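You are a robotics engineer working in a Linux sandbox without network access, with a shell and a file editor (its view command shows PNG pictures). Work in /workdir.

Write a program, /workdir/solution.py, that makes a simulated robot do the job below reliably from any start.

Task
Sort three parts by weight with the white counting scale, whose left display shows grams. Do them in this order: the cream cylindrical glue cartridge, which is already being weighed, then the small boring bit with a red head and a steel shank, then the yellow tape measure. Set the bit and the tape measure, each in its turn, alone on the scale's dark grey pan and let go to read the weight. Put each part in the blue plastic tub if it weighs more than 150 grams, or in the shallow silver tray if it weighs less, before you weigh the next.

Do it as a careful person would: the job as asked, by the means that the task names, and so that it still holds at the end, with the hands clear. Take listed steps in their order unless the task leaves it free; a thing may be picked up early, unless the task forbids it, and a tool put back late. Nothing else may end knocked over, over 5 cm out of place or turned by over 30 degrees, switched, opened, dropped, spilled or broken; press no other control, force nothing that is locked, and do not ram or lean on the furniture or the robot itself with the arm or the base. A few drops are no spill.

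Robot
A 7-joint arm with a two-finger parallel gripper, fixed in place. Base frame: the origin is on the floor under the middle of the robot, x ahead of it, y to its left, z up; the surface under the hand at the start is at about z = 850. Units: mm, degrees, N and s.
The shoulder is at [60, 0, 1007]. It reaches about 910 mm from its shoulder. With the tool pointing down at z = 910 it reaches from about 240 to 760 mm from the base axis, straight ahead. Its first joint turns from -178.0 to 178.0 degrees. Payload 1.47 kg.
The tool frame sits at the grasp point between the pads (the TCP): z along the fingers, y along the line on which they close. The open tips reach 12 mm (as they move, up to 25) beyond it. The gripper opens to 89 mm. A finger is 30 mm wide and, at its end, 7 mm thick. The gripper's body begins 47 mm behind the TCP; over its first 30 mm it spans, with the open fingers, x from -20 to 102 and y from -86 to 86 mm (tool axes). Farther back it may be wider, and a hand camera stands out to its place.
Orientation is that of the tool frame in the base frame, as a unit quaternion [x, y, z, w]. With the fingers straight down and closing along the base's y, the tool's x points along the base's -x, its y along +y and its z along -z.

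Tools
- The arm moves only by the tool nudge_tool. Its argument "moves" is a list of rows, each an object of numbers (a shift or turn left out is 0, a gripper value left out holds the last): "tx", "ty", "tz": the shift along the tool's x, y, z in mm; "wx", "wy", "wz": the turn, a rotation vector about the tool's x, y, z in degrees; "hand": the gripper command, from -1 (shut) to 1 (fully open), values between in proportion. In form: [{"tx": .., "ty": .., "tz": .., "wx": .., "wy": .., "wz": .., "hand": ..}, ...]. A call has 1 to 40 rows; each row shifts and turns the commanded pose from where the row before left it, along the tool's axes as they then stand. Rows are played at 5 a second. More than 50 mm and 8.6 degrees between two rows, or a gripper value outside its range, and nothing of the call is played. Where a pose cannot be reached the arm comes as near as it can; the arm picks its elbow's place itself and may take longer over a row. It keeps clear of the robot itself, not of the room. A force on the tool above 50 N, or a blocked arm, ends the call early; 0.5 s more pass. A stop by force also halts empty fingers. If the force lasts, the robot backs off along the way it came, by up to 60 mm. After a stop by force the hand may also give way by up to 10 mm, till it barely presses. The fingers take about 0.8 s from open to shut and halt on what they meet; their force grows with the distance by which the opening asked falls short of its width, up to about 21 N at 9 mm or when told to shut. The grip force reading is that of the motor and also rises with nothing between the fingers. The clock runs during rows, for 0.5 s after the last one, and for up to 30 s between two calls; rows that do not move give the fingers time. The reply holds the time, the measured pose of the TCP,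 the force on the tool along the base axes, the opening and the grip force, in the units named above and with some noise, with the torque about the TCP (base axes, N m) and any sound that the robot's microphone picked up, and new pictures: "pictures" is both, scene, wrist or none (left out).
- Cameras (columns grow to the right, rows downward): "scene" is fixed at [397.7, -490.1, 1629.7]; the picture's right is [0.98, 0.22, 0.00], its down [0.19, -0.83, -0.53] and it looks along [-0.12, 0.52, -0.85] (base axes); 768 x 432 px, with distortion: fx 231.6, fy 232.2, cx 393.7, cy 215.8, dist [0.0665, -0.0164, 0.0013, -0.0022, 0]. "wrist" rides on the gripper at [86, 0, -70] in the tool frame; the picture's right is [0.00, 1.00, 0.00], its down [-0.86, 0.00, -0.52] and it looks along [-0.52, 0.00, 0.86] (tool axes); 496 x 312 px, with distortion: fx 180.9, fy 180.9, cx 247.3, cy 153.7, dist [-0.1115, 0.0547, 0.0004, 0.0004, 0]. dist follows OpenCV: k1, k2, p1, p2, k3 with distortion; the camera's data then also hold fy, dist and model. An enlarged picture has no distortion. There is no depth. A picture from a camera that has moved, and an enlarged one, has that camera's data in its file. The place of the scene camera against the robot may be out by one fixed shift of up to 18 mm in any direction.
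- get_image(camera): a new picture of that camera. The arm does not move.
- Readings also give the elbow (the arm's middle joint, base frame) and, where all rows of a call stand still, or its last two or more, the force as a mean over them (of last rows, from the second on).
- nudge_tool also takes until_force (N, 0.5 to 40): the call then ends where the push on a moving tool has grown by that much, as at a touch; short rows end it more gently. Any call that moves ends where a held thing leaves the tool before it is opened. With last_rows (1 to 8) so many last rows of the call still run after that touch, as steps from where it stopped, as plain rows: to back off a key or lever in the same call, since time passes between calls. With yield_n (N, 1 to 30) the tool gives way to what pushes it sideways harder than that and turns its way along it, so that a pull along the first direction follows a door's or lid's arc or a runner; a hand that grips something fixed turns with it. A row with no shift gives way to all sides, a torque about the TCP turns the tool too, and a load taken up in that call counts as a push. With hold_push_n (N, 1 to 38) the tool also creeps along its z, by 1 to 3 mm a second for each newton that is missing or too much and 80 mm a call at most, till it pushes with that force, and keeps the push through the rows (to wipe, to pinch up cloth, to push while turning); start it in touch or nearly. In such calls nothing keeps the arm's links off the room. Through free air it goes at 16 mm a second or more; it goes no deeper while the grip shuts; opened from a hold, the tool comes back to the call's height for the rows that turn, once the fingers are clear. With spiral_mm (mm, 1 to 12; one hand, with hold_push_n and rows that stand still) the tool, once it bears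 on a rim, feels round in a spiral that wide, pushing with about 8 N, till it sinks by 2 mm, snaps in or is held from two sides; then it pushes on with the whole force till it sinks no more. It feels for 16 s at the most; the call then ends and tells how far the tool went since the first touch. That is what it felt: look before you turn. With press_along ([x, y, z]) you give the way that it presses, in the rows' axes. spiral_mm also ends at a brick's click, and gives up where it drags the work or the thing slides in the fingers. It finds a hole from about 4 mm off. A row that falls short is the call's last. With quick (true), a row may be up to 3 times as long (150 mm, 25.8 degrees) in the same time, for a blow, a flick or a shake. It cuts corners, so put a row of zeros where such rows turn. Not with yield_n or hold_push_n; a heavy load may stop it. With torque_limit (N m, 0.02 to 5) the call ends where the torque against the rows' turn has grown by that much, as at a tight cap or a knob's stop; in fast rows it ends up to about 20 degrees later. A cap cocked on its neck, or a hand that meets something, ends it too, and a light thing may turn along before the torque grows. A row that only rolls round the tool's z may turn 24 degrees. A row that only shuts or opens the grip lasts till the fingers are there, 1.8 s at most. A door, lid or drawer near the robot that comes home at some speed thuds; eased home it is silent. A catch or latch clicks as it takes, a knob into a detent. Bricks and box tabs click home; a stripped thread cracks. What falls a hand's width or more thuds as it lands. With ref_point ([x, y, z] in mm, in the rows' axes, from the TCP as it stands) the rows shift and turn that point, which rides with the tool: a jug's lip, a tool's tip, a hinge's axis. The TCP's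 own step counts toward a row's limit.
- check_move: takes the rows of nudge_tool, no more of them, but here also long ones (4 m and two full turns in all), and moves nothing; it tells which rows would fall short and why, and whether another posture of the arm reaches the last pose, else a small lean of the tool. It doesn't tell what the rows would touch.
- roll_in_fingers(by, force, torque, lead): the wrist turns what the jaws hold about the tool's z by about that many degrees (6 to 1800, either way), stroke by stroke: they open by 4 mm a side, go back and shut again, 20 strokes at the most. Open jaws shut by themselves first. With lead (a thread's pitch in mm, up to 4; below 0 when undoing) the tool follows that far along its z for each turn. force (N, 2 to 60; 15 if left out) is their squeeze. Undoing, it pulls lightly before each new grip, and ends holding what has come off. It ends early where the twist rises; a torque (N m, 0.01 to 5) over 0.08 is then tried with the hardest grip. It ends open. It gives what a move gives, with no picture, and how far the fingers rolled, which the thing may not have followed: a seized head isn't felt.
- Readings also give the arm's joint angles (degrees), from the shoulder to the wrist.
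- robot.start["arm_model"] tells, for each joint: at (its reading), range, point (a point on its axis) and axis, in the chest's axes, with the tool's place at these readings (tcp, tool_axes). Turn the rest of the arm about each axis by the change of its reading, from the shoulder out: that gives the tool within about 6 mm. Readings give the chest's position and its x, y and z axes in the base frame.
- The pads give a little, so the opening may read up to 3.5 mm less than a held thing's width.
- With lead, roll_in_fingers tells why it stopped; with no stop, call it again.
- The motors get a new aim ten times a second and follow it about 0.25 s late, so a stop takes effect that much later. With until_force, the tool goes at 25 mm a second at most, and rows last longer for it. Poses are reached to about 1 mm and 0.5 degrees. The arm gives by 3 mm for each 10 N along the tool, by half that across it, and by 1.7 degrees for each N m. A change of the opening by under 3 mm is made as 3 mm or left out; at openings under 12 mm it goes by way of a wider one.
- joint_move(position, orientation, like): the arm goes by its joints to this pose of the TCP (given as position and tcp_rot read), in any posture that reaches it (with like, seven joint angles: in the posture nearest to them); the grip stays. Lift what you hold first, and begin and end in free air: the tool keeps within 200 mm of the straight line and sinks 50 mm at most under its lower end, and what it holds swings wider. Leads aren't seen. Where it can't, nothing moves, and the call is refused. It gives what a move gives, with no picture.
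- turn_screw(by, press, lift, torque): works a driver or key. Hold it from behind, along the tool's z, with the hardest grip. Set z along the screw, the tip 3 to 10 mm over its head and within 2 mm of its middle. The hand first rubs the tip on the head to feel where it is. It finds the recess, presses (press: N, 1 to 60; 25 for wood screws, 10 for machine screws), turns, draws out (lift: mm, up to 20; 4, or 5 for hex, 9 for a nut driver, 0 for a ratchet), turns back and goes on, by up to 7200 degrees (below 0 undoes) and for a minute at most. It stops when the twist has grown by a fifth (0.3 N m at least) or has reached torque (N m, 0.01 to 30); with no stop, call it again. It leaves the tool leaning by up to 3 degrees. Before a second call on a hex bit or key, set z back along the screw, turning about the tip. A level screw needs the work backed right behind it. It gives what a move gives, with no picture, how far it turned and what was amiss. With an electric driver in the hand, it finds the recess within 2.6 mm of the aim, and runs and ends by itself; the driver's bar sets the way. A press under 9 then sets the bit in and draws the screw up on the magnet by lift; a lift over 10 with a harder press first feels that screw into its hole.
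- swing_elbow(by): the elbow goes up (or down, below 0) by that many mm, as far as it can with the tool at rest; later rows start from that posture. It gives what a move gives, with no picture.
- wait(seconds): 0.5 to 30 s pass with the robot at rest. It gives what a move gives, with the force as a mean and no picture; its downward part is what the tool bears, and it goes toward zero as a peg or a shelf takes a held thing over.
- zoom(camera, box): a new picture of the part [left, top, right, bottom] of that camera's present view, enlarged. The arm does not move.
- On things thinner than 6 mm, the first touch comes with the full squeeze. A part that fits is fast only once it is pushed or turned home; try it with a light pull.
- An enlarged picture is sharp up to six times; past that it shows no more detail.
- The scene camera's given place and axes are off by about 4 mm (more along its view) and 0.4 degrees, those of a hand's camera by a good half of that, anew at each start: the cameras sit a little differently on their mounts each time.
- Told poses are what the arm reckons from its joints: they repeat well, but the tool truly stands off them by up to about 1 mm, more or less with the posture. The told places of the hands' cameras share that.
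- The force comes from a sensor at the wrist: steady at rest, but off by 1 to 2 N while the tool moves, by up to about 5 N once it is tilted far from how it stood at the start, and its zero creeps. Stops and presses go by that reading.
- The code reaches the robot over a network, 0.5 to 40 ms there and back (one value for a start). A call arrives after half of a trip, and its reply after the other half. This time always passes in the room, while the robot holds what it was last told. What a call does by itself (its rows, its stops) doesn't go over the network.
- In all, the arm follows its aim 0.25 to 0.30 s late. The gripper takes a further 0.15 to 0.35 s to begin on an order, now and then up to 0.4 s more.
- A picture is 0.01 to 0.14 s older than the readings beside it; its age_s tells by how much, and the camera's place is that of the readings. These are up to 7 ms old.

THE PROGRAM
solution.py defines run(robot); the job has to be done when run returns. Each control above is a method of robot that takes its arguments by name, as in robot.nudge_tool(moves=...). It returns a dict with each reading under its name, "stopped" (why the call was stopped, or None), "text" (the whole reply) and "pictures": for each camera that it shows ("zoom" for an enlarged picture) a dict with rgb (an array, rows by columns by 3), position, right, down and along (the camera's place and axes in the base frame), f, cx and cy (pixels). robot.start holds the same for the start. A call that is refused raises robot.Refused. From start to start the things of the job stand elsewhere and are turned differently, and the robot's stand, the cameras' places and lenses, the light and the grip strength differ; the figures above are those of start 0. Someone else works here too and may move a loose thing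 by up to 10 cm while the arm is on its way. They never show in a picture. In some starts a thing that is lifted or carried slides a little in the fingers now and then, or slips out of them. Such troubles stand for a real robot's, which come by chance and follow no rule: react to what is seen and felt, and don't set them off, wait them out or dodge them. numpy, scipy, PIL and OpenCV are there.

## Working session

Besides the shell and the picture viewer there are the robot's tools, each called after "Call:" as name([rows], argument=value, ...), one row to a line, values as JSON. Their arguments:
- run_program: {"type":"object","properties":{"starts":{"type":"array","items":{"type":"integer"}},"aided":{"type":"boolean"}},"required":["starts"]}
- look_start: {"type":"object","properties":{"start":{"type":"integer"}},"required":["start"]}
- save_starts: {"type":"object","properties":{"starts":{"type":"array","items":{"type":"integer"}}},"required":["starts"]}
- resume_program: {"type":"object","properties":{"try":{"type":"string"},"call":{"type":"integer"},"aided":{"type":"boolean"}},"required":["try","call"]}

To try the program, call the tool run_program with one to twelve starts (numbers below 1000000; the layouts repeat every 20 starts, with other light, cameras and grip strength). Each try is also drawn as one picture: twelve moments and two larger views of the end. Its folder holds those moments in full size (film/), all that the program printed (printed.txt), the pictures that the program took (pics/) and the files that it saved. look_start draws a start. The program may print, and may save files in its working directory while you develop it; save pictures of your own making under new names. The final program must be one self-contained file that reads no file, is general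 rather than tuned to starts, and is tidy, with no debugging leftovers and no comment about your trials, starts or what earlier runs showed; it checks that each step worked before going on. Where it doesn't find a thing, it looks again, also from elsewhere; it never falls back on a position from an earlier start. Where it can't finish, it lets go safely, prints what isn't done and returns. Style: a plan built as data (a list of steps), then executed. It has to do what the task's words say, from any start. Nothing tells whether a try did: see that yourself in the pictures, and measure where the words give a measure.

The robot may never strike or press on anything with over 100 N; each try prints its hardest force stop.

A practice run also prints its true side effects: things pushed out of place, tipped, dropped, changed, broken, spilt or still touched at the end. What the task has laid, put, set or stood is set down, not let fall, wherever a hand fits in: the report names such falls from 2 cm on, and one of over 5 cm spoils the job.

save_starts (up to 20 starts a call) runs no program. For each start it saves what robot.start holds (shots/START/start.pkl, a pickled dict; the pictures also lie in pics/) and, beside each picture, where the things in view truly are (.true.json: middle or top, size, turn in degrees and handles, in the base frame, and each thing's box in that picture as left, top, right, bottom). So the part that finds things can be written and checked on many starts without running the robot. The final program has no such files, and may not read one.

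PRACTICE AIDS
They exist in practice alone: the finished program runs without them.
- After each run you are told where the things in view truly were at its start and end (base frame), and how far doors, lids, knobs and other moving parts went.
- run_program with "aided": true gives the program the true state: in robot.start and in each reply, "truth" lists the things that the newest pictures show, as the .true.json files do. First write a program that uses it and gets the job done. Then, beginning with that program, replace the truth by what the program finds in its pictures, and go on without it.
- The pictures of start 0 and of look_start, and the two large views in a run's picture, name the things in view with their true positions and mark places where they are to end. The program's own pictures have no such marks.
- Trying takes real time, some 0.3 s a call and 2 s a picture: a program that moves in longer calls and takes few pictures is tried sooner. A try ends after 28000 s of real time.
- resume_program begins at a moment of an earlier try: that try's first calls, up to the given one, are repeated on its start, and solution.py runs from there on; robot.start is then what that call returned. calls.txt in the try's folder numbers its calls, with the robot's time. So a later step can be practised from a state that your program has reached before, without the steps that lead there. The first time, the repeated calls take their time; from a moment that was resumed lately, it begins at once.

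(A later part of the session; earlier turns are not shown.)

```bash
cd /workdir; sed -n 1,520p dev/main.py
```

```text
"""Weigh three parts on the counting scale and sort them into the tub or the tray.

Things are found by colour and located by fitting their known shapes to the
outlines in the pictures.  A height map of the bench guides the hand.  Units are
mm, degrees, N and g.  A thing's pose is (x, y, height it rests on, yaw).
"""
from dataclasses import dataclass, replace
from itertools import product

import cv2
import numpy as np
from scipy.ndimage import map_coordinates
from scipy.optimize import least_squares
from scipy.spatial.transform import Rotation

PLAN = [
    ("survey", None),
    ("weigh", "glue cartridge"),
    ("sort", "glue cartridge"),
    ("weigh", "boring bit"),
    ("sort", "boring bit"),
    ("weigh", "tape measure"),
    ("sort", "tape measure"),
    ("confirm", None),
]
LIMIT_GRAMS = 150
ATTEMPTS = 8
TIGHT = 10            # a grip that costs more than this calls for a look round
SURE = 0.8            # an outline that matches this well leaves no doubt

BENCH_Z = 850.0
SHOULDER = np.array([60.0, 0.0, 1007.0])
REACH = 900.0
UPPER_ARM, FOREARM, FOREARM_CRANK = 298.0, 351.0, 12.7
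WRIST_LENGTH, WRIST_OFFSET = 247.0, 76.0
CAMERA_IN_TOOL = np.array([86.0, 0.0, -70.0])
CAMERA_LEAN = 31.0
MOUNT_PLAY = np.array([2.5, 2.5, 3.5, 0.25, 0.25, 0.25])
FULL_OPENING = 89.0
RELEASE = 18.0
MAX_TWIST = 138.0
MIN_DROOP = 12.0
FREE_Z = BENCH_Z + 340
PITCHES = (0, 10, 20, 30, 40, 50)
UP = np.array([0.0, 0.0, 1.0])
# The gripper's body, its plug and the camera, as (x0, x1, half width, z0, z1) in tool axes.
HAND_BOXES = ((-22, 27, 50, -70, -46), (-27, 32, 52, -130, -70), (-58, -27, 22, -130, -81), (27, 107, 20, -100, -64))


class Setback(Exception):
    """A move did not work out; look again and retry."""


class GiveUp(Exception):
    """The step cannot be finished."""


# ------------------------------------------------------------------ shapes

def heading(angle):
    return np.array([np.cos(np.radians(angle)), np.sin(np.radians(angle)), 0.0])


def wrap(angle):
    return (angle + 180.0) % 360.0 - 180.0


def azimuth(point):
    return np.degrees(np.arctan2(point[1] - SHOULDER[1], point[0] - SHOULDER[0]))


def polar(angle, radius, z):
    return np.array([*SHOULDER[:2], z]) + radius * heading(angle)


def frame(yaw):
    return np.array([heading(yaw), heading(yaw + 90), UP])


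def to_base(points, pose):
    return np.asarray(points, float) @ frame(pose[3]) + pose[:3]


def to_local(points, pose):
    return (np.asarray(points, float) - pose[:3]) @ frame(pose[3]).T


def circle(radius, x=0.0, y=0.0):
    return np.array([heading(a)[:2] * radius + (x, y) for a in range(0, 360, 15)])


def rectangle(x0, x1, y0, y1, corner=0.0):
    points = [(x0 + corner, y0 + corner), (x1 - corner, y0 + corner),
              (x1 - corner, y1 - corner), (x0 + corner, y1 - corner)]
    return np.vstack([circle(corner, *p) for p in points]) if corner else np.array(points, float)


def prism(outline, z0, z1):
    return np.array([(x, y, z) for z in (z0, z1) for x, y in outline])


def on_side(outline, thickness):
    """A prism lying with its axis along y."""
    return np.array([(x, y, z - outline[:, 1].min())
                     for y in (-thickness / 2, thickness / 2) for x, z in outline])


@dataclass(frozen=True)
class Hold:
    """One way to take a part between the pads."""
    height: float         # of the contact over the surface
    width: float
    headings: tuple = ()  # usable hand yaws relative to the part's; empty for any
    penalty: float = 0
    depth: float = 0      # of the contact beyond the TCP
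    shift: float = 0      # of the pads, sideways
    spare: float = 28     # the fingers open this much wider than the part

    @property
    def opening(self):
        return min(self.width + self.spare, FULL_OPENING)

    def variants(self):
        """This hold, and less comfortable forms of it for tight spots."""
        return [replace(self, shift=shift, spare=self.spare - less, penalty=self.penalty + abs(shift) + less / 2)
                for shift, less in product((0, -7, 7), (0, 14))]

    def pose(self, foot, yaw, pitch):
        """The hand round a part that stands at a point, drawn back until its tips clear the surface."""
        (across, _, along), lean = HandPose(foot, yaw, pitch).axes, np.radians(pitch)
        offset = UP * self.height + across * self.shift - along * self.depth
        room = offset[2] - tip_reach(self.width) * np.cos(lean) - 15 * np.sin(lean) - 3.5
        return HandPose(foot + offset + along * min(room, 0) / np.cos(lean), yaw, pitch)


@dataclass(frozen=True, eq=False)
class Stance:
    """One way in which a part can rest, and how to grip it then."""
    body: np.ndarray      # corners of the coloured body
    radius: float         # room that the whole part takes
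    height: float
    yaw_period: int       # turn after which it looks the same; 0 if round
    holds: tuple

    @property
    def bounds(self):
        return np.vstack([self.body, prism(circle(min(self.radius, 31)), 0, self.height)])

    def solid(self, z0, z1):
        """Points throughout the room that the part takes between two heights."""
        return np.vstack([prism(circle(self.radius * share), z0, z1) for share in (0.1, 0.55, 1)])

    def longest_slide(self, hold):
        """How far the part can slide down in the fingers and still be held."""
        return self.height - hold.height - hold.depth + tip_reach(hold.width)

    def hanging(self, hold):
        """The room that the part needs when it is carried, with a slide allowed for."""
        return self.solid(min(15 - self.longest_slide(hold), -15), self.height)


def around(sides, most):
    return tuple(side + off for side in sides for off in range(-most, most + 1, 12))


TAPE_OUTLINE = np.vstack([circle(31.5), [(32.5, -32.5)]])
ENDS, FLANKS = (0, 180), (90, 270)
PART_COLOURS = {"glue cartridge": "cream", "boring bit": "red", "tape measure": "yellow"}
# Each part upright, and fallen on its side.
STANCES = {
    "glue cartridge": (
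        Stance(prism(circle(31), 0, 60), 31, 60, 0, (Hold(38, 62), Hold(48, 62, penalty=3))),
        Stance(on_side(circle(31), 60), 43, 62, 180, (Hold(34, 61, around(ENDS + FLANKS, 24)),
                                                      Hold(34, 61, around(ENDS + FLANKS, 24), 5, depth=10)))),
    "boring bit": (
        Stance(prism(circle(17.5), 0, 10), 18, 62, 0, (Hold(46, 10), Hold(60, 10, penalty=4))),
        Stance(on_side(circle(17.5), 12), 50, 35, 180, (Hold(17, 35, around(FLANKS, 12)),
                                                        Hold(30, 10, around(ENDS, 24), 10, depth=18)))),
    "tape measure": (
        Stance(prism(TAPE_OUTLINE, 1, 32), 44, 34, 360, (Hold(18, 65, around(ENDS + FLANKS, 12) + (135, 315)),
                                                         Hold(22, 65, around(ENDS + FLANKS, 24), 22, depth=12))),
        Stance(on_side(TAPE_OUTLINE, 32), 40, 64, 360, (Hold(42, 33, around(ENDS, 24)),
                                                        Hold(34, 65, around(FLANKS, 24), 4, depth=6)))),
}


@dataclass(frozen=True, eq=False)
class Station:
    """A box-like thing that parts are set on or in."""
    colour: str
    body: np.ndarray
    size: tuple
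    height: float
    floor: tuple          # (x0, x1, y0, y1) of the surface that takes parts
    floor_height: float
    flare: float          # how far the walls lean out
    best_spots: tuple


STATIONS = {
    "scale": Station("grey", np.vstack([prism(rectangle(-200, -115, -138, 138), 8, 86),
                                        prism(rectangle(-110, 190, -135, 135), 8, 86)]),
                     (392, 276), 86, (-110, 190, -135, 135), 86, 0, ((0, 0),)),
    "tub": Station("blue", np.vstack([prism(rectangle(-132, 132, -97, 97, 33), 66, 70),
                                      prism(rectangle(-116, 116, -81, 81, 25), 0, 1)]),
                   (264, 194), 70, (-110, 110, -76, 76), 4, 12, ((-50, 0), (50, 0))),
    "tray": Station("grey", prism(rectangle(-100, 100, -80, 80), 0, 40),
                    (200, 160), 40, (-94, 94, -74, 74), 3, 0, ((-30, 0), (0, 0), (30, 0))),
}
# Features of the scale in its own frame; its front faces -x.
TARE_BUTTON = prism(circle(12.5, -160, 90), 88, 100)
DIAL = prism(rectangle(-230, -198, -122, -78), 25, 66)
GRAMS_WINDOW = np.array([(-200, 127, 65.5), (-200, 41, 65.5), (-200, 41, 35.5), (-200, 127, 35.5)])
DISPLAYS = prism(rectangle(-203, -197, -58, 131), 31, 70)
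HOUSING_END = -115.0


@dataclass
class Sighting:
    stance: Stance
    pose: np.ndarray
    match: float

    @property
    def middle(self):
        return self.pose[:3] + UP * self.stance.height / 2

    def agrees(self, other):
        period = min(self.stance.yaw_period, 180)
        turn = period and abs((self.pose[3] - other.pose[3] + period / 2) % period - period / 2)
        return self.stance is other.stance and np.linalg.norm(self.middle - other.middle) < 5 and turn < 15


def best_of(sightings):
    return max(filter(None, sightings), key=lambda sighting: sighting.match, default=None)


@dataclass
class Visit:
    """How the hand comes to a spot, to take a part or to leave one."""
    cost: float
    hold: Hold
    spot: np.ndarray
    pose: "HandPose"
    hover: "HandPose"


@dataclass
class Load:
    """A part in the fingers."""
    name: str
    part: Sighting        # as it stood before
    grip: Visit
    width: float

    @property
    def body(self):
        """Corners of the room that it needs, in tool axes."""
        corners = self.grip.spot + self.part.stance.hanging(self.grip.hold)
        return (corners - self.grip.pose.position) @ self.grip.pose.axes.T


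# -------------------------------------------------------------------- hand

@dataclass(frozen=True, eq=False)
class HandPose:
    """TCP position, heading of the camera side, and lean of the fingers toward it."""
    position: np.ndarray
    yaw: float
    pitch: float

    @property
    def axes(self):
        out, lean = heading(self.yaw), np.radians(self.pitch)
        return np.array([out * np.cos(lean) + UP * np.sin(lean), heading(self.yaw - 90),
                         out * np.sin(lean) - UP * np.cos(lean)])

    @property
    def twist(self):
        return wrap(self.yaw - azimuth(self.position))

    def at_height(self, z):
        return replace(self, position=np.array([*self.position[:2], z]))

    def carry(self, points):
        return points @ self.axes + self.position

    def resembles(self, other):
        return (np.linalg.norm((self.position - other.position)[:2]) < 15
                and abs(wrap(self.yaw - other.yaw)) < 25 and abs(self.pitch - other.pitch) < 15)

    def wrist(self):
        """The wrist joint, as seen from the shoulder."""
        axis = self.axes[2]
        flange = self.position - WRIST_LENGTH * axis - SHOULDER
        outward = flange - (flange @ axis) * axis
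        return flange - WRIST_OFFSET * outward / max(np.linalg.norm(outward), 1)

    def stretch(self):
        return np.linalg.norm(self.wrist())

    def droop(self):
        """How far the hand points below the forearm when the elbow is up; near zero the wrist may flip over."""
        wrist, stretch = self.wrist(), self.stretch()
        opposite = np.arccos(np.clip((stretch ** 2 + FOREARM ** 2 - UPPER_ARM ** 2) / (2 * stretch * FOREARM), -1, 1))
        slope = np.arcsin(wrist[2] / stretch) - opposite - np.radians(FOREARM_CRANK)
        below = np.sin(slope) * heading(azimuth(SHOULDER + wrist)) - np.cos(slope) * UP
        return np.degrees(np.arcsin(below @ self.axes[2]))

    def in_reach(self):
        return 230 < self.stretch() < 636 and abs(self.twist) <= MAX_TWIST


def tip_reach(opening):
    """How far the finger tips stand out beyond the TCP."""
    return 25 - 13 * (max(opening - 10, 0) / 79) ** 2


def finger_blocks(opening):
    """Corners of the convex pieces of both fingers, in tool axes."""
    half, tip, spread = opening / 2, tip_reach(opening), opening / FULL_OPENING
    knuckle_y, knuckle_z = 60 + 26 * spread, -44 - 16 * spread
    finger = [(half, tip), (half + 8, tip), (half + 15, tip - 12), (half + 15, tip - 46), (half, tip - 46)]
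    link = [(half + 15, tip - 39), (knuckle_y - 4, knuckle_z + 8), (knuckle_y, knuckle_z - 6),
            (50, -85), (half / 2, -47)]
    return [np.array([(x, side * y, z) for x in (-width, width) for y, z in profile])
            for side in (-1, 1) for profile, width in ((finger, 15), (link, 13))]


def hand_points(opening):
    """Points on the hand and the wrist, in tool axes."""
    points = [prism(circle(radius), z, z) for radius, z in ((45, -140), (50, -180), (90, -200), (125, -220))]
    for block in finger_blocks(opening):
        for face in np.split(block, 2):
            edge = np.vstack([np.linspace(a, b, 4, endpoint=False) for a, b in zip(face, np.roll(face, -1, 0))])
            points += [edge, edge * (0, 1, 1)]
    for x0, x1, y, z0, z1 in HAND_BOXES:
        xs, ys, zs = (np.linspace(a, b, 2 + (b - a) // 14) for a, b in ((x0, x1), (-y, y), (z0, z1)))
        points.append([(u, v, w) for u in xs for v in ys for w in zs if w == z1 or u == x0 or u == x1 and abs(v) == y])
    return np.unique(np.vstack(points).round(1), axis=0)


def closing_points(hold):
    """Points on the open hand and in the room that its pads sweep as they close."""
    ys = np.linspace(-hold.opening / 2, hold.opening / 2, 15)
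    return np.vstack([hand_points(hold.opening), [(x, y, tip_reach(hold.width)) for x in (-15, 0, 15) for y in ys]])


# ------------------------------------------------------------------ vision

def chroma(rgb):
    """Log red/green and log blue/green, which shading leaves alone, and the brightness."""
    smooth = cv2.GaussianBlur(rgb.astype(np.float32), (0, 0), 0.8) + 3
    return np.log(smooth[..., 0] / smooth[..., 1]), np.log(smooth[..., 2] / smooth[..., 1]), smooth.max(2)


def wood_chroma(rgb):
    """The bench's colour in this picture, as the reference for the camera's colour cast."""
    a, b, bright = chroma(rgb)
    orange = (a > 0.1) & (a < 0.42) & (b < -0.18) & (b > -0.65) & (bright > 70) & (bright < 250)
    if orange.sum() < 500:
        raise GiveUp("the bench is not in view")
    centre = np.median(a[orange]), np.median(b[orange])
    for _ in range(4):
        near = orange & (abs(a - centre[0]) < 0.05) & (abs(b - centre[1]) < 0.08)
        centre = a[near].mean(), b[near].mean()
    return centre


def disc(radius):
    return cv2.getStructuringElement(cv2.MORPH_ELLIPSE, (2 * radius + 1,) * 2)


def signed_distance(mask):
    """Distance to the mask's edge in cells, negative inside."""
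    mask = mask.astype(np.uint8)
    outside = cv2.distanceTransform(1 - mask, cv2.DIST_L2, 5)
    inside = cv2.distanceTransform(mask, cv2.DIST_L2, 5)
    return np.where(mask, 0.5 - np.minimum(inside, 1e4), np.minimum(outside, 1e4) - 0.5)


def sample(image, pixels, interpolation=cv2.INTER_LINEAR):
    grid = np.atleast_3d(pixels.T).T.astype(np.float32) if pixels.ndim == 2 else pixels.astype(np.float32)
    values = cv2.remap(image, grid, None, interpolation, borderMode=cv2.BORDER_REPLICATE)
    return values[0] if pixels.ndim == 2 else values


class Camera:
    """The geometry of one picture."""

    def __init__(self, picture):
        self.rgb = np.ascontiguousarray(picture["rgb"])
        self.shape = self.rgb.shape[:2]
        self.origin = np.array(picture["position"], float)
        self.axes = np.array([picture[key] for key in ("right", "down", "along")], float)
        self.told = self.origin, self.axes
        self.focal = np.array([picture["f"], picture.get("fy", picture["f"])], float)
        self.centre = np.array([picture["cx"], picture["cy"]], float)
        self.distortion = np.array(picture.get("dist", np.zeros(5)), float)

    def remount(self, correction):
        """Correct the told place by a shift and a turn in the camera's own axes."""
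        origin, axes = self.told
        self.origin = origin + correction[:3] @ axes
        self.axes = Rotation.from_rotvec(correction[3:], degrees=True).as_matrix().T @ axes
        return self

    def pinhole(self, points):
        local = (points - self.origin) @ self.axes.T
        return local[..., :2] / np.maximum(local[..., 2:], 1e-3)

    def project(self, points):
        flat = self.pinhole(points)
        x, y = flat[..., 0], flat[..., 1]
        k1, k2, p1, p2, _ = self.distortion
        r2 = x * x + y * y
        near = np.minimum(r2, 4.5)
        gain = 1 + near * (k1 + k2 * near)
        slant = near / np.maximum(r2, 1e-9)
        bent = np.stack([x * gain + slant * (2 * p1 * x * y + p2 * (r2 + 2 * x * x)),
                         y * gain + slant * (2 * p2 * x * y + p1 * (r2 + 2 * y * y))], -1)
        return np.clip(bent * self.focal + self.centre, -5000, 5000)

    def on_level(self, pixel, z):
        """Where a pixel's ray meets a level, or None."""
        stop = (cv2.TERM_CRITERIA_COUNT, 30, 0)
        bent = ((np.array(pixel, float) - self.centre) / self.focal).reshape(1, 1, 2)
        flat = cv2.undistortPointsIter(bent, np.eye(3), self.distortion, None, None, stop).ravel()
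        ray = np.append(flat, 1) @ self.axes
        return self.origin + ray * (z - self.origin[2]) / ray[2] if ray[2] < -0.1 else None

    def pixel_size(self, point):
        return max((point - self.origin) @ self.axes[2], 20.0) / self.focal[0]

    def outline(self, corners, count=72):
        """Points along a convex body's outline, and their outward normals in the picture."""
        flat = self.pinhole(corners)
        order = cv2.convexHull(flat.astype(np.float32), returnPoints=False).ravel()
        edges = flat[np.roll(order, -1)] - flat[order]
        lengths = np.linalg.norm(edges, axis=1) + 1e-9
        ends = np.cumsum(lengths)
        marks = (np.arange(count) + 0.5) / count * ends[-1]
        index = np.searchsorted(ends, marks)
        left = ((ends[index] - marks) / lengths[index])[:, None]
        points = corners[order[index]] * left + corners[np.roll(order, -1)[index]] * (1 - left)
        return points, edges[index, ::-1] * (1, -1) / lengths[index, None]

    def cover(self, corners):
        """Mask of the pixels that a convex body covers."""
        mask = np.zeros(self.shape, np.uint8)
        if ((corners - self.origin) @ self.axes[2]).min() > 5:
            polygon = self.project(self.outline(corners, 200)[0])
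            cv2.fillPoly(mask, [polygon.round().astype(np.int32)], 1)
        return mask > 0


class View(Camera):
    """A picture sorted into colours, less what the hand and its load hide."""

    def __init__(self, picture, wood, hiding=()):
        super().__init__(picture)
        a, b, bright = chroma(self.rgb)
        a, b, lit = a - wood[0], b - wood[1], bright > 38
        sallow = -(a + 0.62 * b)
        warm = lit & (b < 0.17) & (b > -0.2)
        # Overexposure clips red first, so wood pales to cream; such glare is wood if it runs into wood.
        glare = warm & (bright > 247) & (sallow > -0.06)
        _, labels = cv2.connectedComponents(glare.view(np.uint8))
        seeds = cv2.erode((glare & (a > -0.07)).view(np.uint8), disc(1)) > 0
        tan = (warm & (abs(sallow) < 0.06)) | np.isin(labels, np.unique(labels[seeds]))
        yellow = lit & ~glare & (sallow > 0.1) & ((b < -0.17) | ((a < -0.175) & (b < 0.08)))
        # Dark glossy things mirror the bench's hue, but not its brightness.
        wood_level = max(np.percentile(bright[tan], 75), 150) if tan.any() else 255
        self.colours = {
            "tan": tan,
            "wood": tan & (bright > 0.62 * wood_level),
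            "cream": warm & (sallow > 0.06) & ~yellow & ~tan,
            "yellow": yellow,
            "red": lit & (sallow < -0.25) & (b < 0.38) & (a > 0.12),
            "blue": (a < -0.38) & (b > 0.52),
            "grey": (b >= 0.17) & (b < 0.52) & (a < 0.0) & (a > -0.42),
        }
        hidden = np.zeros(self.shape, np.uint8)
        for corners in hiding:
            hidden |= self.cover(corners)
        if hiding:
            hidden[int(0.88 * self.shape[0]):] = 1
        self.open = np.pad(cv2.dilate(hidden, disc(7))[2:-2, 2:-2] == 0, 2)

    def sees(self, pixels):
        return sample(self.open.view(np.uint8), pixels, cv2.INTER_NEAREST) > 0


def fit(pose, targets, tolerance, free=(0, 1, 3)):
    """Vary the free entries of a pose until its bodies' outlines lie on the edges of their masks.

    A target is (view, signed distance to the mask, corners, lowest height that counts).
    Blur makes a mask a little too large or too small, so that is fitted as well.
    Returns the pose, how well the outlines match (0 to 1) and the share of them in view.
    """
    pose, bleed = np.array(pose, float), 0.0
    steps = np.eye(4)[list(free)]
    for slack in (30, 24, 16, 12, 8, 6, 5, 5, None):
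        slopes, gaps, shown = [], [], []
        for view, distance, corners, lowest in targets:
            points, normals = view.outline(to_base(corners, pose))
            local, pixels = to_local(points, pose), view.project(points)
            counts = local[:, 2] >= lowest
            keep = counts & view.sees(pixels)
            moved = [((view.project(to_base(local, pose + step)) - pixels) * normals).sum(1) for step in steps]
            grain = view.pixel_size(points.mean(0))
            slopes.append(np.stack([*moved, np.ones(len(points))], 1)[keep] * grain)
            gaps.append((sample(distance, pixels)[keep] + bleed) * grain)
            shown.append(keep.sum() / max(counts.sum(), 1))
        slope, gap = np.vstack(slopes), np.concatenate(gaps)
        grain = slope[:, -1]
        if len(gap) < 12:
            return pose, 0.0, 0.0
        if slack is None:
            return pose, np.exp(-0.5 * (gap / (tolerance * np.maximum(grain, 1.8))) ** 2).mean(), max(shown)
```

```bash
cd /workdir; sed -n 520,1000p dev/main.py
```

```text
            return pose, np.exp(-0.5 * (gap / (tolerance * np.maximum(grain, 1.8))) ** 2).mean(), max(shown)
        weight = np.maximum(1 - (gap / np.maximum(slack, 3 * grain)) ** 2, 0) ** 2
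        normal = slope.T @ (slope * weight[:, None]) + 0.3 * np.eye(slope.shape[1])
        normal[-1, -1] *= 2
        change = -np.linalg.solve(normal, slope.T @ (weight * gap))
        pose, bleed = pose + change[:-1] @ steps, np.clip(bleed + change[-1], -1.0, 1.7)


# ----------------------------------------------------------------- display

GLYPH_ROWS = """
............ ............ ............ ............ ............ ............ ............ ............ ............ ............
.....+++.... ............ ....++++.... ....++++.... .......++... ............ .....+++.... ............ .....+++.... ....+++.....
...######+.. ...+####.... ..+######+.. ..+######+.. .....+####.. .#########+. ...######+.. +##########. ..+#######.. ..+######...
..+#######+. ..+#####.... .+########+. .+########+. .....#####.. .#########+. ..########+. +##########. ..#########. .+########..
..###++####. .#######.... .####++####. .####++####. ....+#####.. .###++++++.. .+###++####. .+#########. .####..+###+ .####++###+.
.+###...###. .##++###.... +###...+###. +###....###. ....######.. .###........ .###+...##+. .......+###. .###+...###+ +###...+###.
.###+...###+ .#..+###.... .+++...+###. ..+.....###. ...#######.. .###........ .###........ .......###.. .###+...###+ +###....###.
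.###+...+##+ ....+###.... .......+###. .......+###. ..+##++###.. .###.+#++... +###..++.... ......+##+.. .+###...###+ +###....###.
.###+...+##+ ....+###.... ......+###+. .....+####+. ..###.+###.. +#########.. +########+.. ......###... ..####+####. +###...+###.
.###+...+### ....+###.... ......####.. ....#####+.. .+##..+###.. +#########+. +#########+. .....###+... ...#######.. +###+..####+
.###+...+### ....+###.... ....+####... ....######.. .###..+###.. +###+++####. +####++####. .....###.... ..########+. .##########.
.###+...+### ....+###.... ...+####.... .....++####. ###...+###.. .++....+###+ +###+..+###+ ....###+.... .+###..+###+ ..#########.
.###+...+##+ ....+###.... ..+####..... ........###+ ###+++####++ ........###+ +###....###+ ....###+.... .###+...#### ...+##+.###.
.###+...###+ ....+###.... ..####...... .+++....#### ############ ........###+ +###....###+ ...+###..... .###....+### ........###.
.+###...###. ....+###.... .####....... +###....###+ ############ +##+....###. .###+...###+ ...####..... .###+...+### .+++...+###.
..###+.+###. ....####.... +####++++++. +####..+###+ ......####.. +###+..####. .####..####. ...###+..... .####...#### .###+.+###+.
..########+. .##########. ###########+ .##########. ......+###.. .#########+. .+########+. ...###+..... .+#########. .#########..
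...######+.. +##########. ###########. ..########.. ......+###.. ..#######+.. ..+######+.. ...###+..... ..########+. ..#######...
....+##+.... .+++++#+#++. +++++++++++. ...++##++... .......++... ...++##+.... ....+##+.... ...+++...... ....+###+... ...+###+....
............ ............ ............ ............ ............ ............ ............ ............ ............ ............
"""
INK = {".": 0.0, "+": 0.5, "#": 1.0}
GLYPHS = [np.array([[INK[c] for c in row.split()[digit]] for row in GLYPH_ROWS.split("\n")[1:-1]], np.float32)
          for digit in range(10)]
DIGIT_PITCH = 19.2
PIXELS_PER_MM = 3


def window_ink(camera, scale_pose):
    """The grams window seen square on, as a map of its lit strokes, or None."""
    corners = to_base(GRAMS_WINDOW, scale_pose)
    across, down = corners[1] - corners[0], corners[3] - corners[0]
    size = (np.linalg.norm([across, down], axis=1) * PIXELS_PER_MM).round().astype(int)
    u, v = np.meshgrid(np.arange(-50, size[0] + 50) / size[0], np.arange(-50, size[1] + 50) / size[1])
    face = sample(camera.rgb, camera.project(corners[0] + u[..., None] * across + v[..., None] * down))
    red, green = face[..., 0].astype(float), face[..., 1].astype(float)
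    glass = ((green < 0.45 * np.percentile(green, 70)) | (red > 1.45 * green + 10)).astype(np.uint8)
    glass = cv2.morphologyEx(glass, cv2.MORPH_CLOSE, np.ones((5, 5)))
    cv2.drawContours(glass, cv2.findContours(glass, cv2.RETR_EXTERNAL, cv2.CHAIN_APPROX_NONE)[0], -1, 1, -1)
    glass = cv2.morphologyEx(glass, cv2.MORPH_OPEN, np.ones((25, 25)))
    contours = cv2.findContours(glass, cv2.RETR_EXTERNAL, cv2.CHAIN_APPROX_NONE)[0]
    edge = max(contours, key=cv2.contourArea, default=None)
    if edge is None or not 0.75 < cv2.contourArea(edge) / size.prod() < 1.3:
        return None
    edge = edge[:, 0].astype(np.float32)
    square = np.float32([(0, 0), (1, 0), (1, 1), (0, 1)])
    found = np.array([edge[np.argmax(edge @ (corner - 0.5))] for corner in square])
    warp = cv2.getPerspectiveTransform(found, square * size.astype(np.float32))
    window = cv2.warpPerspective(face[..., 0], warp, tuple(size)).astype(np.float32)
    window = np.pad(window[3:-3, 4:-4], ((3, 3), (4, 4)))
    return np.clip(window / max(np.percentile(window, 97), 60) * 2.5 - 1, 0, 1)


def read_number(ink):
    """The centred number in a window, or None unless its digits explain all of the ink."""
    best, best_match = None, 0.85
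    height, width = ink.shape
    padded = np.pad(ink, 8)
    for count, zoom in ((1, 1.0), (2, 1.0), (3, 1.0), (4, 0.95)):
        size = round(DIGIT_PITCH * PIXELS_PER_MM * zoom), round(height * zoom)
        glyphs = [cv2.resize(glyph, size) for glyph in GLYPHS]
        drawn, text = np.zeros_like(padded), ""
        for place in range(count):
            left, top = round(width / 2 + (place - count / 2) * size[0]) + 3, (height - size[1]) // 2 + 3
            cell = padded[top:top + size[1] + 10, left:left + size[0] + 10]
            scores = [cv2.minMaxLoc(cv2.matchTemplate(cell, glyph, cv2.TM_CCOEFF_NORMED)) for glyph in glyphs]
            digit = int(np.argmax([score[1] for score in scores]))
            x, y = np.add(scores[digit][3], (left, top))
            drawn[y:y + size[1], x:x + size[0]] += glyphs[digit]
            text += str(digit) if scores[digit][1] > 0.78 else "?"
        match = (drawn * padded).sum() / (np.linalg.norm(drawn) * np.linalg.norm(padded) + 1e-6)
        if text.isdigit() and match > best_match:
            best, best_match = int(text), match
    return best


# ------------------------------------------------------------------- bench

class Bench:
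    """What is known of the bench: its extent, the things on it, and how high they stand."""

    CELL = 4.0
    CORNER = np.array([-900.0, -1100.0])
    LEVELS = BENCH_Z + np.arange(0, 217, 12)
    LAYER = 6.0

    def __init__(self):
        x, y = np.meshgrid(np.arange(self.CORNER[0], 1150, self.CELL), np.arange(self.CORNER[1], 1100, self.CELL))
        self.ground = np.stack([x, y, np.full(x.shape, BENCH_Z)], -1)
        self.remoteness = np.hypot(x - SHOULDER[0], y - SHOULDER[1])
        self.top = np.zeros(x.shape, bool)
        self.search_area = self.top
        self.ceiling = np.full(x.shape, self.LEVELS[-1], np.float32)
        self.stations = {}
        self.parts = {}

    def cells(self, points):
        index = ((points[..., :2] - self.CORNER) / self.CELL).round().astype(int)
        return np.clip(index[..., 1], 0, self.top.shape[0] - 1), np.clip(index[..., 0], 0, self.top.shape[1] - 1)

    def footprint(self, corners, grow=0):
        mask = np.zeros(self.top.shape, np.uint8)
        rows, columns = self.cells(corners)
        cv2.fillConvexPoly(mask, cv2.convexHull(np.stack([columns, rows], 1).astype(np.int32)), 1)
        return cv2.dilate(mask, disc(grow)) > 0

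    def evidence(self, views, colour, height):
        """For each cell, whether the views show a colour at that height (+1) or not (-1)."""
        votes, voters = np.zeros(self.top.shape, np.float32), np.zeros(self.top.shape, np.float32)
        for view in views:
            pixels = view.project(self.ground + UP * height)
            seen = view.sees(pixels)
            votes += seen * (2.0 * sample(view.colours[colour].view(np.uint8), pixels, cv2.INTER_NEAREST) - 1)
            voters += seen
        return votes / np.maximum(voters, 1) * (self.remoteness < REACH + 150)

    def find_top(self, views):
        wood = np.any([self.evidence([view], "wood", 0) > 0 for view in views], axis=0)
        wood = cv2.morphologyEx(wood.astype(np.uint8), cv2.MORPH_OPEN, disc(4))
        count, labels, stats, _ = cv2.connectedComponentsWithStats(wood)
        if count < 2:
            raise GiveUp("the bench is not in view")
        areas = stats[1:, cv2.CC_STAT_AREA]
        self.top = self.footprint(self.ground[np.isin(labels, 1 + np.flatnonzero(areas > 0.2 * areas.max()))])
        self.search_area = self.top

    def widen_search(self):
        """Allow for parts that lie beyond what was recognised as the bench."""
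        self.search_area = cv2.dilate(self.search_area.view(np.uint8), disc(15)) > 0

    def find_station(self, name, views):
        """Search the views for a station; keep its pose if its outline fits."""
        station = STATIONS[name]
        votes = self.evidence(views, station.colour, station.height) * self.top
        for other, pose in self.stations.items():
            if other == "scale" != name:
                votes[self.footprint(to_base(STATIONS[other].body, pose))] = -1
        distances = [signed_distance(view.colours[station.colour]) for view in views]
        targets = [(view, d, station.body, station.height - 5) for view, d in zip(views, distances)]
        flips = (0,)
        if name == "scale":
            targets += [(view, signed_distance(view.colours["blue"]), TARE_BUTTON, 0) for view in views]
            flips = (0, 180)
        best, best_score = None, 0
        for (guess, contrast), flip in product(self.rectangles(votes, station.size), flips):
            pose, match, shown = fit(guess + (0, 0, 0, flip), targets, 2)
            if match > 0.5 and shown > 0.5 and match * shown * contrast > best_score:
                best, best_score = pose, match * shown * contrast
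        if best is not None:
            self.move_station(name, best)
        return best is not None

    def move_station(self, name, pose):
        """Note a station's new pose; what it holds has moved with it."""
        before = self.stations.get(name, pose)
        turn = 0 if name == "scale" else wrap(2 * (pose[3] - before[3])) / 2
        for part in self.parts.values():
            if self.station_under(part.middle) == name:
                place = to_base(to_local(part.pose[:3], before), np.append(pose[:3], before[3] + turn))
                part.pose = np.append(place, part.pose[3] + turn)
        self.stations[name] = pose

    def rectangles(self, votes, size):
        """The few reachable rectangles of this size that stand out most in the votes, as (pose, contrast)."""
        cell = 2 * self.CELL
        votes = cv2.blur(votes, (3, 3))[::2, ::2]
        span = np.arange(-int(0.85 * size[0] / cell), int(0.85 * size[0] / cell) + 1) * cell
        offsets = np.stack(np.meshgrid(span, span), -1)
        yaws, scores = range(0, 180, 5), []
        for yaw in yaws:
            beyond = (abs(offsets @ frame(yaw)[:2, :2].T) - np.divide(size, 2)).max(-1)
            inside, ring = beyond < 0, (beyond > 0) & (beyond < 24)
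            scores.append(cv2.filter2D(votes, -1, np.float32(inside / inside.sum() - ring / ring.sum())))
        best_yaw, score = np.argmax(scores, 0), np.max(scores, 0) * (self.remoteness[::2, ::2] < REACH)
        for _ in range(3):
            _, peak, _, (column, row) = cv2.minMaxLoc(score)
            if peak < 0.6:
                return
            yield np.append(self.ground[2 * row, 2 * column], yaws[best_yaw[row, column]]), peak
            cv2.circle(score, (column, row), 8, 0, -1)

    def calibrate(self, views):
        """Refine the stations together with the camera's mount; returns the mount's correction."""
        rims = []
        for index, (name, pose) in enumerate(self.stations.items()):
            station = STATIONS[name]
            for view in views:
                points = view.outline(to_base(station.body, pose))[0]
                points = points[view.sees(view.project(points)) & (points[:, 2] > BENCH_Z + station.height - 5)]
                rims.append((index, view, to_local(points, pose), signed_distance(view.colours[station.colour])))
        starts = np.array(list(self.stations.values()))

        def unpack(x):
            x, y, yaw, bleed = x[6:].reshape(4, -1)
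            return starts + np.stack([x, y, 0 * x, yaw], 1), bleed

        def gaps(x):
            poses, bleed = unpack(x)
            for view in views:
                view.remount(x[:6])
            pixels = [view.project(to_base(rim, poses[index])) for index, view, rim, _ in rims]
            misses = [map_coordinates(distance, p.T[::-1], float, 1, "nearest") + bleed[index]
                      for p, (index, _, _, distance) in zip(pixels, rims)]
            return np.concatenate([np.tanh(np.concatenate(misses) / 2), x[:6] / MOUNT_PLAY, bleed])

        best = least_squares(gaps, np.zeros(6 + 4 * len(starts)), loss="soft_l1", x_scale="jac", max_nfev=15).x
        self.stations = dict(zip(self.stations, unpack(best)[0]))
        for view in views:
            view.remount(best[:6])
        return best[:6]

    def station_under(self, point):
        for name, pose in self.stations.items():
            if np.all(abs(to_local(point, pose)[:2]) < np.divide(STATIONS[name].size, 2)):
                return name
        return None

    def level_under(self, point):
        name = self.station_under(point)
        return BENCH_Z + (STATIONS[name].floor_height if name else 0)

    def find_part(self, name, views):
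        """The best fit of a part to the patches of its colour, or None.

        In one view it has to rest on a known surface; several views also tell its height.
        """
        found = [(view, list(self.patches(name, view))) for view in views]
        masks = [(view, signed_distance(np.any(patches, axis=0))) for view, patches in found if patches]
        stereo, sightings = len(masks) > 1, []
        for rank, stance in enumerate(STANCES[name]):
            targets = [(view, distance, stance.body, -1) for view, distance in masks]
            free = [0, 1] + [2] * stereo + [3] * (stance.yaw_period > 0)
            for guess in (g for view, patches in found for patch in patches for g in self.guesses(stance, patch, view)):
                pose, match, shown = fit(guess, targets, 1, free)
                if stereo:
                    level = self.level_under(pose[:3])
                    plausible = match > 0.35 and pose[2] > level - 25
                    pose[2] = pose[2] if pose[2] > level + 8 else level
                else:
                    foot = to_base(prism(circle(12), 0, 0), pose)
                    plausible = match > 0.6 and any(abs(self.level_under(point) - pose[2]) < 10 for point in foot)
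                if plausible and shown > 0.6:
                    sightings.append(Sighting(stance, pose, match * shown ** 0.25 - 0.06 * rank))
        return best_of(sightings)

    def patches(self, name, view):
        """Convex masks round the clusters of a part's colour, largest first."""
        colour, scale = view.colours[PART_COLOURS[name]], self.stations["scale"]
        if PART_COLOURS[name] == "red" and to_local(view.origin, scale)[0] < DISPLAYS[0, 0]:
            colour = colour & ~view.cover(to_base(DISPLAYS, scale))
        if PART_COLOURS[name] == "cream":
            # In the shade cream looks like wood, but no wood shows in front of a station.
            covers = [view.cover(to_base(STATIONS[n].body * (0.93, 0.93, 1), p)) for n, p in self.stations.items()]
            colour = colour | (view.colours["tan"] & np.any(covers, axis=0))
        width = np.ptp(STANCES[name][0].body[:, 1]) * view.focal[0] / max(view.origin[2] - BENCH_Z, 100)
        solid = cv2.morphologyEx((colour & view.open).astype(np.uint8), cv2.MORPH_OPEN, disc(int(width / 16)))
        _, labels, stats, _ = cv2.connectedComponentsWithStats(cv2.dilate(solid, disc(1 + int(width / 6))))
        for label in 1 + np.argsort(-stats[1:, cv2.CC_STAT_AREA])[:8]:
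            points = cv2.findNonZero(solid * (labels == label))
            if len(points) >= 12:
                patch = cv2.fillConvexPoly(np.zeros_like(solid), cv2.convexHull(points), 1)
                if any(self.guesses(stance, patch, view) for stance in STANCES[name]):
                    yield patch

    def guesses(self, stance, patch, view):
        """Rough poses, on the bench or as high as the pan, in which a part would give this patch."""
        pixel, poses = cv2.findNonZero(patch)[:, 0].mean(0), []
        for level in (BENCH_Z, BENCH_Z + STATIONS["scale"].floor_height):
            spot = view.on_level(pixel, level + stance.body[:, 2].mean())
            if spot is None or not self.search_area[self.cells(spot)]:
                continue
            if abs(self.level_under(spot) - level) < 10:
                level = self.level_under(spot)
            area = view.cover(to_base(stance.body, np.array([*spot[:2], level, 0]))).sum()
            if 0.3 * area < patch.sum() < 2.5 * area:
                poses += [(*spot[:2], level, yaw) for yaw in range(0, max(stance.yaw_period, 1), 45)]
        return poses

    def carve(self, view):
        """Lower the height bound of every cell that this view sees over."""
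        ends = np.where(cv2.erode(view.colours["wood"].view(np.uint8), disc(1)), BENCH_Z, np.inf).astype(np.float32)
        for name, pose in self.stations.items():
            station = STATIONS[name]
            lid = view.cover(to_base(station.body[station.body[:, 2] == station.height], pose))
            ends[lid & view.colours[station.colour]] = BENCH_Z + station.height
        ends[~view.open] = np.inf
        for level in self.LEVELS[self.LEVELS < view.origin[2] - 30]:
            rows, columns = np.nonzero(self.top & (self.ceiling > level))
            pixels = view.project(self.ground[rows, columns] + UP * (level - BENCH_Z)).round().astype(int)
            clear = ends[tuple(np.clip(pixels[:, ::-1], 0, np.subtract(ends.shape, 1)).T)] <= level
            self.ceiling[rows[clear], columns[clear]] = level

    def heights(self, without=None):
        """The height map, with the known things drawn in from their shapes."""
        known = np.zeros(self.top.shape, bool)
        drawn = np.full(self.top.shape, BENCH_Z, np.float32)
        for name, pose in self.stations.items():
            station = STATIONS[name]
            known |= self.footprint(to_base(station.body, pose), 4)
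            drawn[self.footprint(to_base(station.body, pose))] = BENCH_Z + station.height
            for share in (2 / 3, 1 / 3, 0):
                ring = rectangle(*np.add(station.floor, share * station.flare * np.array([-1, 1, -1, 1])))
                level = station.floor_height + share * (station.height - station.floor_height)
                drawn[self.footprint(to_base(prism(ring, 0, 0), pose))] = BENCH_Z + level
        solids = [(None, to_base(body, self.stations["scale"])) for body in (TARE_BUTTON, DIAL)]
        solids += [(name, to_base(part.stance.bounds, part.pose)) for name, part in self.parts.items()]
        for name, corners in solids:
            known |= self.footprint(corners, 3)
            if name is None or name != without:
                covered = self.footprint(corners)
                drawn[covered] = np.maximum(drawn[covered], corners[:, 2].max())
        unknown = np.where(self.top & ~known & (self.ceiling > BENCH_Z + 12), self.ceiling, BENCH_Z).astype(np.float32)
        return np.maximum(drawn, cv2.morphologyEx(unknown, cv2.MORPH_OPEN, disc(2)))

    def clearance(self, level, without):
        """A function giving how far points are, sideways, from what stands above a level."""
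        heights = self.heights(without)
        layers = self.CELL * np.array([signed_distance(heights > level + self.LAYER * max(k - 1, 1))
                                       for k in range(36)])

        def measure(points):
            layer = np.clip((points[..., 2] - level) // self.LAYER, 0, len(layers) - 1).astype(int)
            return layers[(layer, *self.cells(points))].min(-1)
        return measure

    def headroom(self):
        """A function giving how far points are above everything near them."""
        heights = cv2.dilate(self.heights(), disc(5))
        return lambda points: (points[..., 2] - heights[self.cells(points)]).min(-1)


# --------------------------------------------------------------------- arm

class Arm:
    """Moves of the arm and the gripper, with the latest readings."""

    def __init__(self, robot):
        self.robot = robot
        self.reading = robot.start
        self.fell_short = False

    @property
    def opening(self):
        return self.reading["grip_width"]

    @property
    def wound_up(self):
        """Whether the upper arm or the forearm has rolled far over, or a move has fallen short."""
        angles = self.reading["joint angles"]
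        return self.fell_short or max(abs(angles[2]), abs(angles[4])) > 110

    @property
    def rotation(self):
        return Rotation.from_quat(self.reading["tcp_rot"])

    @property
    def pose(self):
        x, y, z = self.rotation.as_matrix().T
        return HandPose(np.array(self.reading["position"], float), np.degrees(np.arctan2(y[0], -y[1])),
                        np.degrees(np.arctan2(x[2], -z[2])))

    def rows(self, path):
        position, rotation, rows = self.pose.position, self.rotation, []
        for pose in path:
            goal = Rotation.from_matrix(pose.axes.T)
            steps = [*rotation.inv().apply(pose.position - position), *(rotation.inv() * goal).as_rotvec(degrees=True)]
            rows.append(dict(zip(("tx", "ty", "tz", "wx", "wy", "wz"), map(float, steps))))
            position, rotation = pose.position, goal
        return rows

    def play(self, rows, **options):
        self.reading = self.robot.nudge_tool(moves=rows, **options)
        return self.reading["stopped"]

    def follow(self, path, gently=False):
        """Travel through closely spaced poses with a soft start and stop."""
        step, turn = (24, 5.0) if gently else (40, 7.5)
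        effort = np.cumsum([0] + [max(np.linalg.norm(b.position - a.position) / step,
                                      np.hypot(wrap(b.yaw - a.yaw), b.pitch - a.pitch) / turn, 1e-6)
                                  for a, b in zip(path, path[1:])])
        count = int(effort[-1]) + 3
        speeds = np.minimum(np.minimum(np.arange(count), np.arange(count)[::-1]) + 1, 3) / 3
        marks = np.cumsum(speeds) / speeds.sum() * effort[-1]
        table = np.array([(*pose.position, pose.yaw, pose.pitch) for pose in path])
        table[:, 3] = np.unwrap(table[:, 3], period=360)
        table = np.array([np.interp(marks, effort, column) for column in table.T]).T
        stops = [HandPose(row[:3], row[3], row[4]) for row in table]
        for first in range(0, count, 38):
            stopped = self.play(self.rows(stops[first:first + 38]) + [{"tx": 0.0}] * 2)
            if stopped:
                raise Setback(stopped)
        if np.linalg.norm(self.reading["wrist_force"]) > 12:
            raise Setback("the hand touches something")
        if np.linalg.norm(self.pose.position - path[-1].position) > 12:
            self.fell_short = True
            raise Setback("the arm fell short")

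    def go(self, goal, gently=False):
        self.follow([self.pose, goal], gently)

    def feel(self, goal, force, step):
        """Creep straight to a pose; returns why it stopped early, or None."""
        start = self.pose.position
        count = int(np.clip(np.linalg.norm(goal.position - start) / step + 1, 1, 40))
        path = [replace(goal, position=p) for p in np.linspace(start, goal.position, count + 1)[1:]]
        return self.play(self.rows(path), until_force=force)

    def unwind(self, goal):
        """Reach a pose with the elbow up and the wrist in the middle of its range."""
        self.reading = self.robot.joint_move(
            position=goal.position.tolist(), orientation=Rotation.from_matrix(goal.axes.T).as_quat().tolist(),
            like=[float(azimuth(goal.position)), -40, 0, 130, 0, 47, float(-goal.twist)])
        self.fell_short = False

    def raise_elbow(self):
        """Undo the elbow's sideways drift, which uses up the wrist's range."""
        pose = self.pose
        across = heading(azimuth(pose.position - WRIST_LENGTH * pose.axes[2]) + 90)
        if abs((self.reading["elbow"] - SHOULDER) @ across) > 70:
            self.reading = self.robot.swing_elbow(by=200)

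    def set_opening(self, opening):
        self.play([{"hand": float(np.clip(2 * opening / FULL_OPENING - 1, -1, 1))}])

    def rest(self, seconds=0.5):
        """Stand still; returns the upward force on the tool."""
        self.reading = self.robot.wait(seconds=seconds)
        return self.reading["mean force"][2]


# --------------------------------------------------------------------- job

class Job:
    """The steps of the plan and the skills that they share."""

    def __init__(self, robot):
        self.robot = robot
        self.arm = Arm(robot)
        self.bench = Bench()
        self.wood = {}
        self.mount = np.zeros(6)
        self.grams = {}
        self.load = None
        self.survey_poses = []
        self.looked_round = []
        self.blocked = []     # hand poses that met something
        self.fallen = set()   # parts that were not set down where they are

    # ---- steps

    def survey(self):
        """Find the bench, the scale and the two bins."""
        pictures = self.robot.start["pictures"]
        self.wood = {camera: wood_chroma(pictures[camera]["rgb"]) for camera in ("wrist", "scene")}
        views = [self.view_of(pictures["wrist"])]
        self.bench.find_top(views + [View(pictures["scene"], self.wood["scene"])])
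        spots = self.bench.ground[self.bench.top]
        spots = spots[np.linalg.norm(spots - SHOULDER, axis=1) < 850]
        angles = np.linspace(*np.percentile(azimuth(spots.T), (8, 92)), 5)
        self.survey_poses = [HandPose(polar(angle, 420, FREE_Z), angle, 40) for angle in angles]
        self.arm.unwind(self.survey_poses[0])
        for detour in (0, 70, -70):
            for pose in self.survey_poses:
                self.arm.go(replace(pose, position=pose.position + detour * heading(pose.yaw)))
                views.append(self.look())
            self.bench.find_top(views)
            missing = [name for name in STATIONS if not self.bench.find_station(name, views)]
            if not missing:
                break
        else:
```

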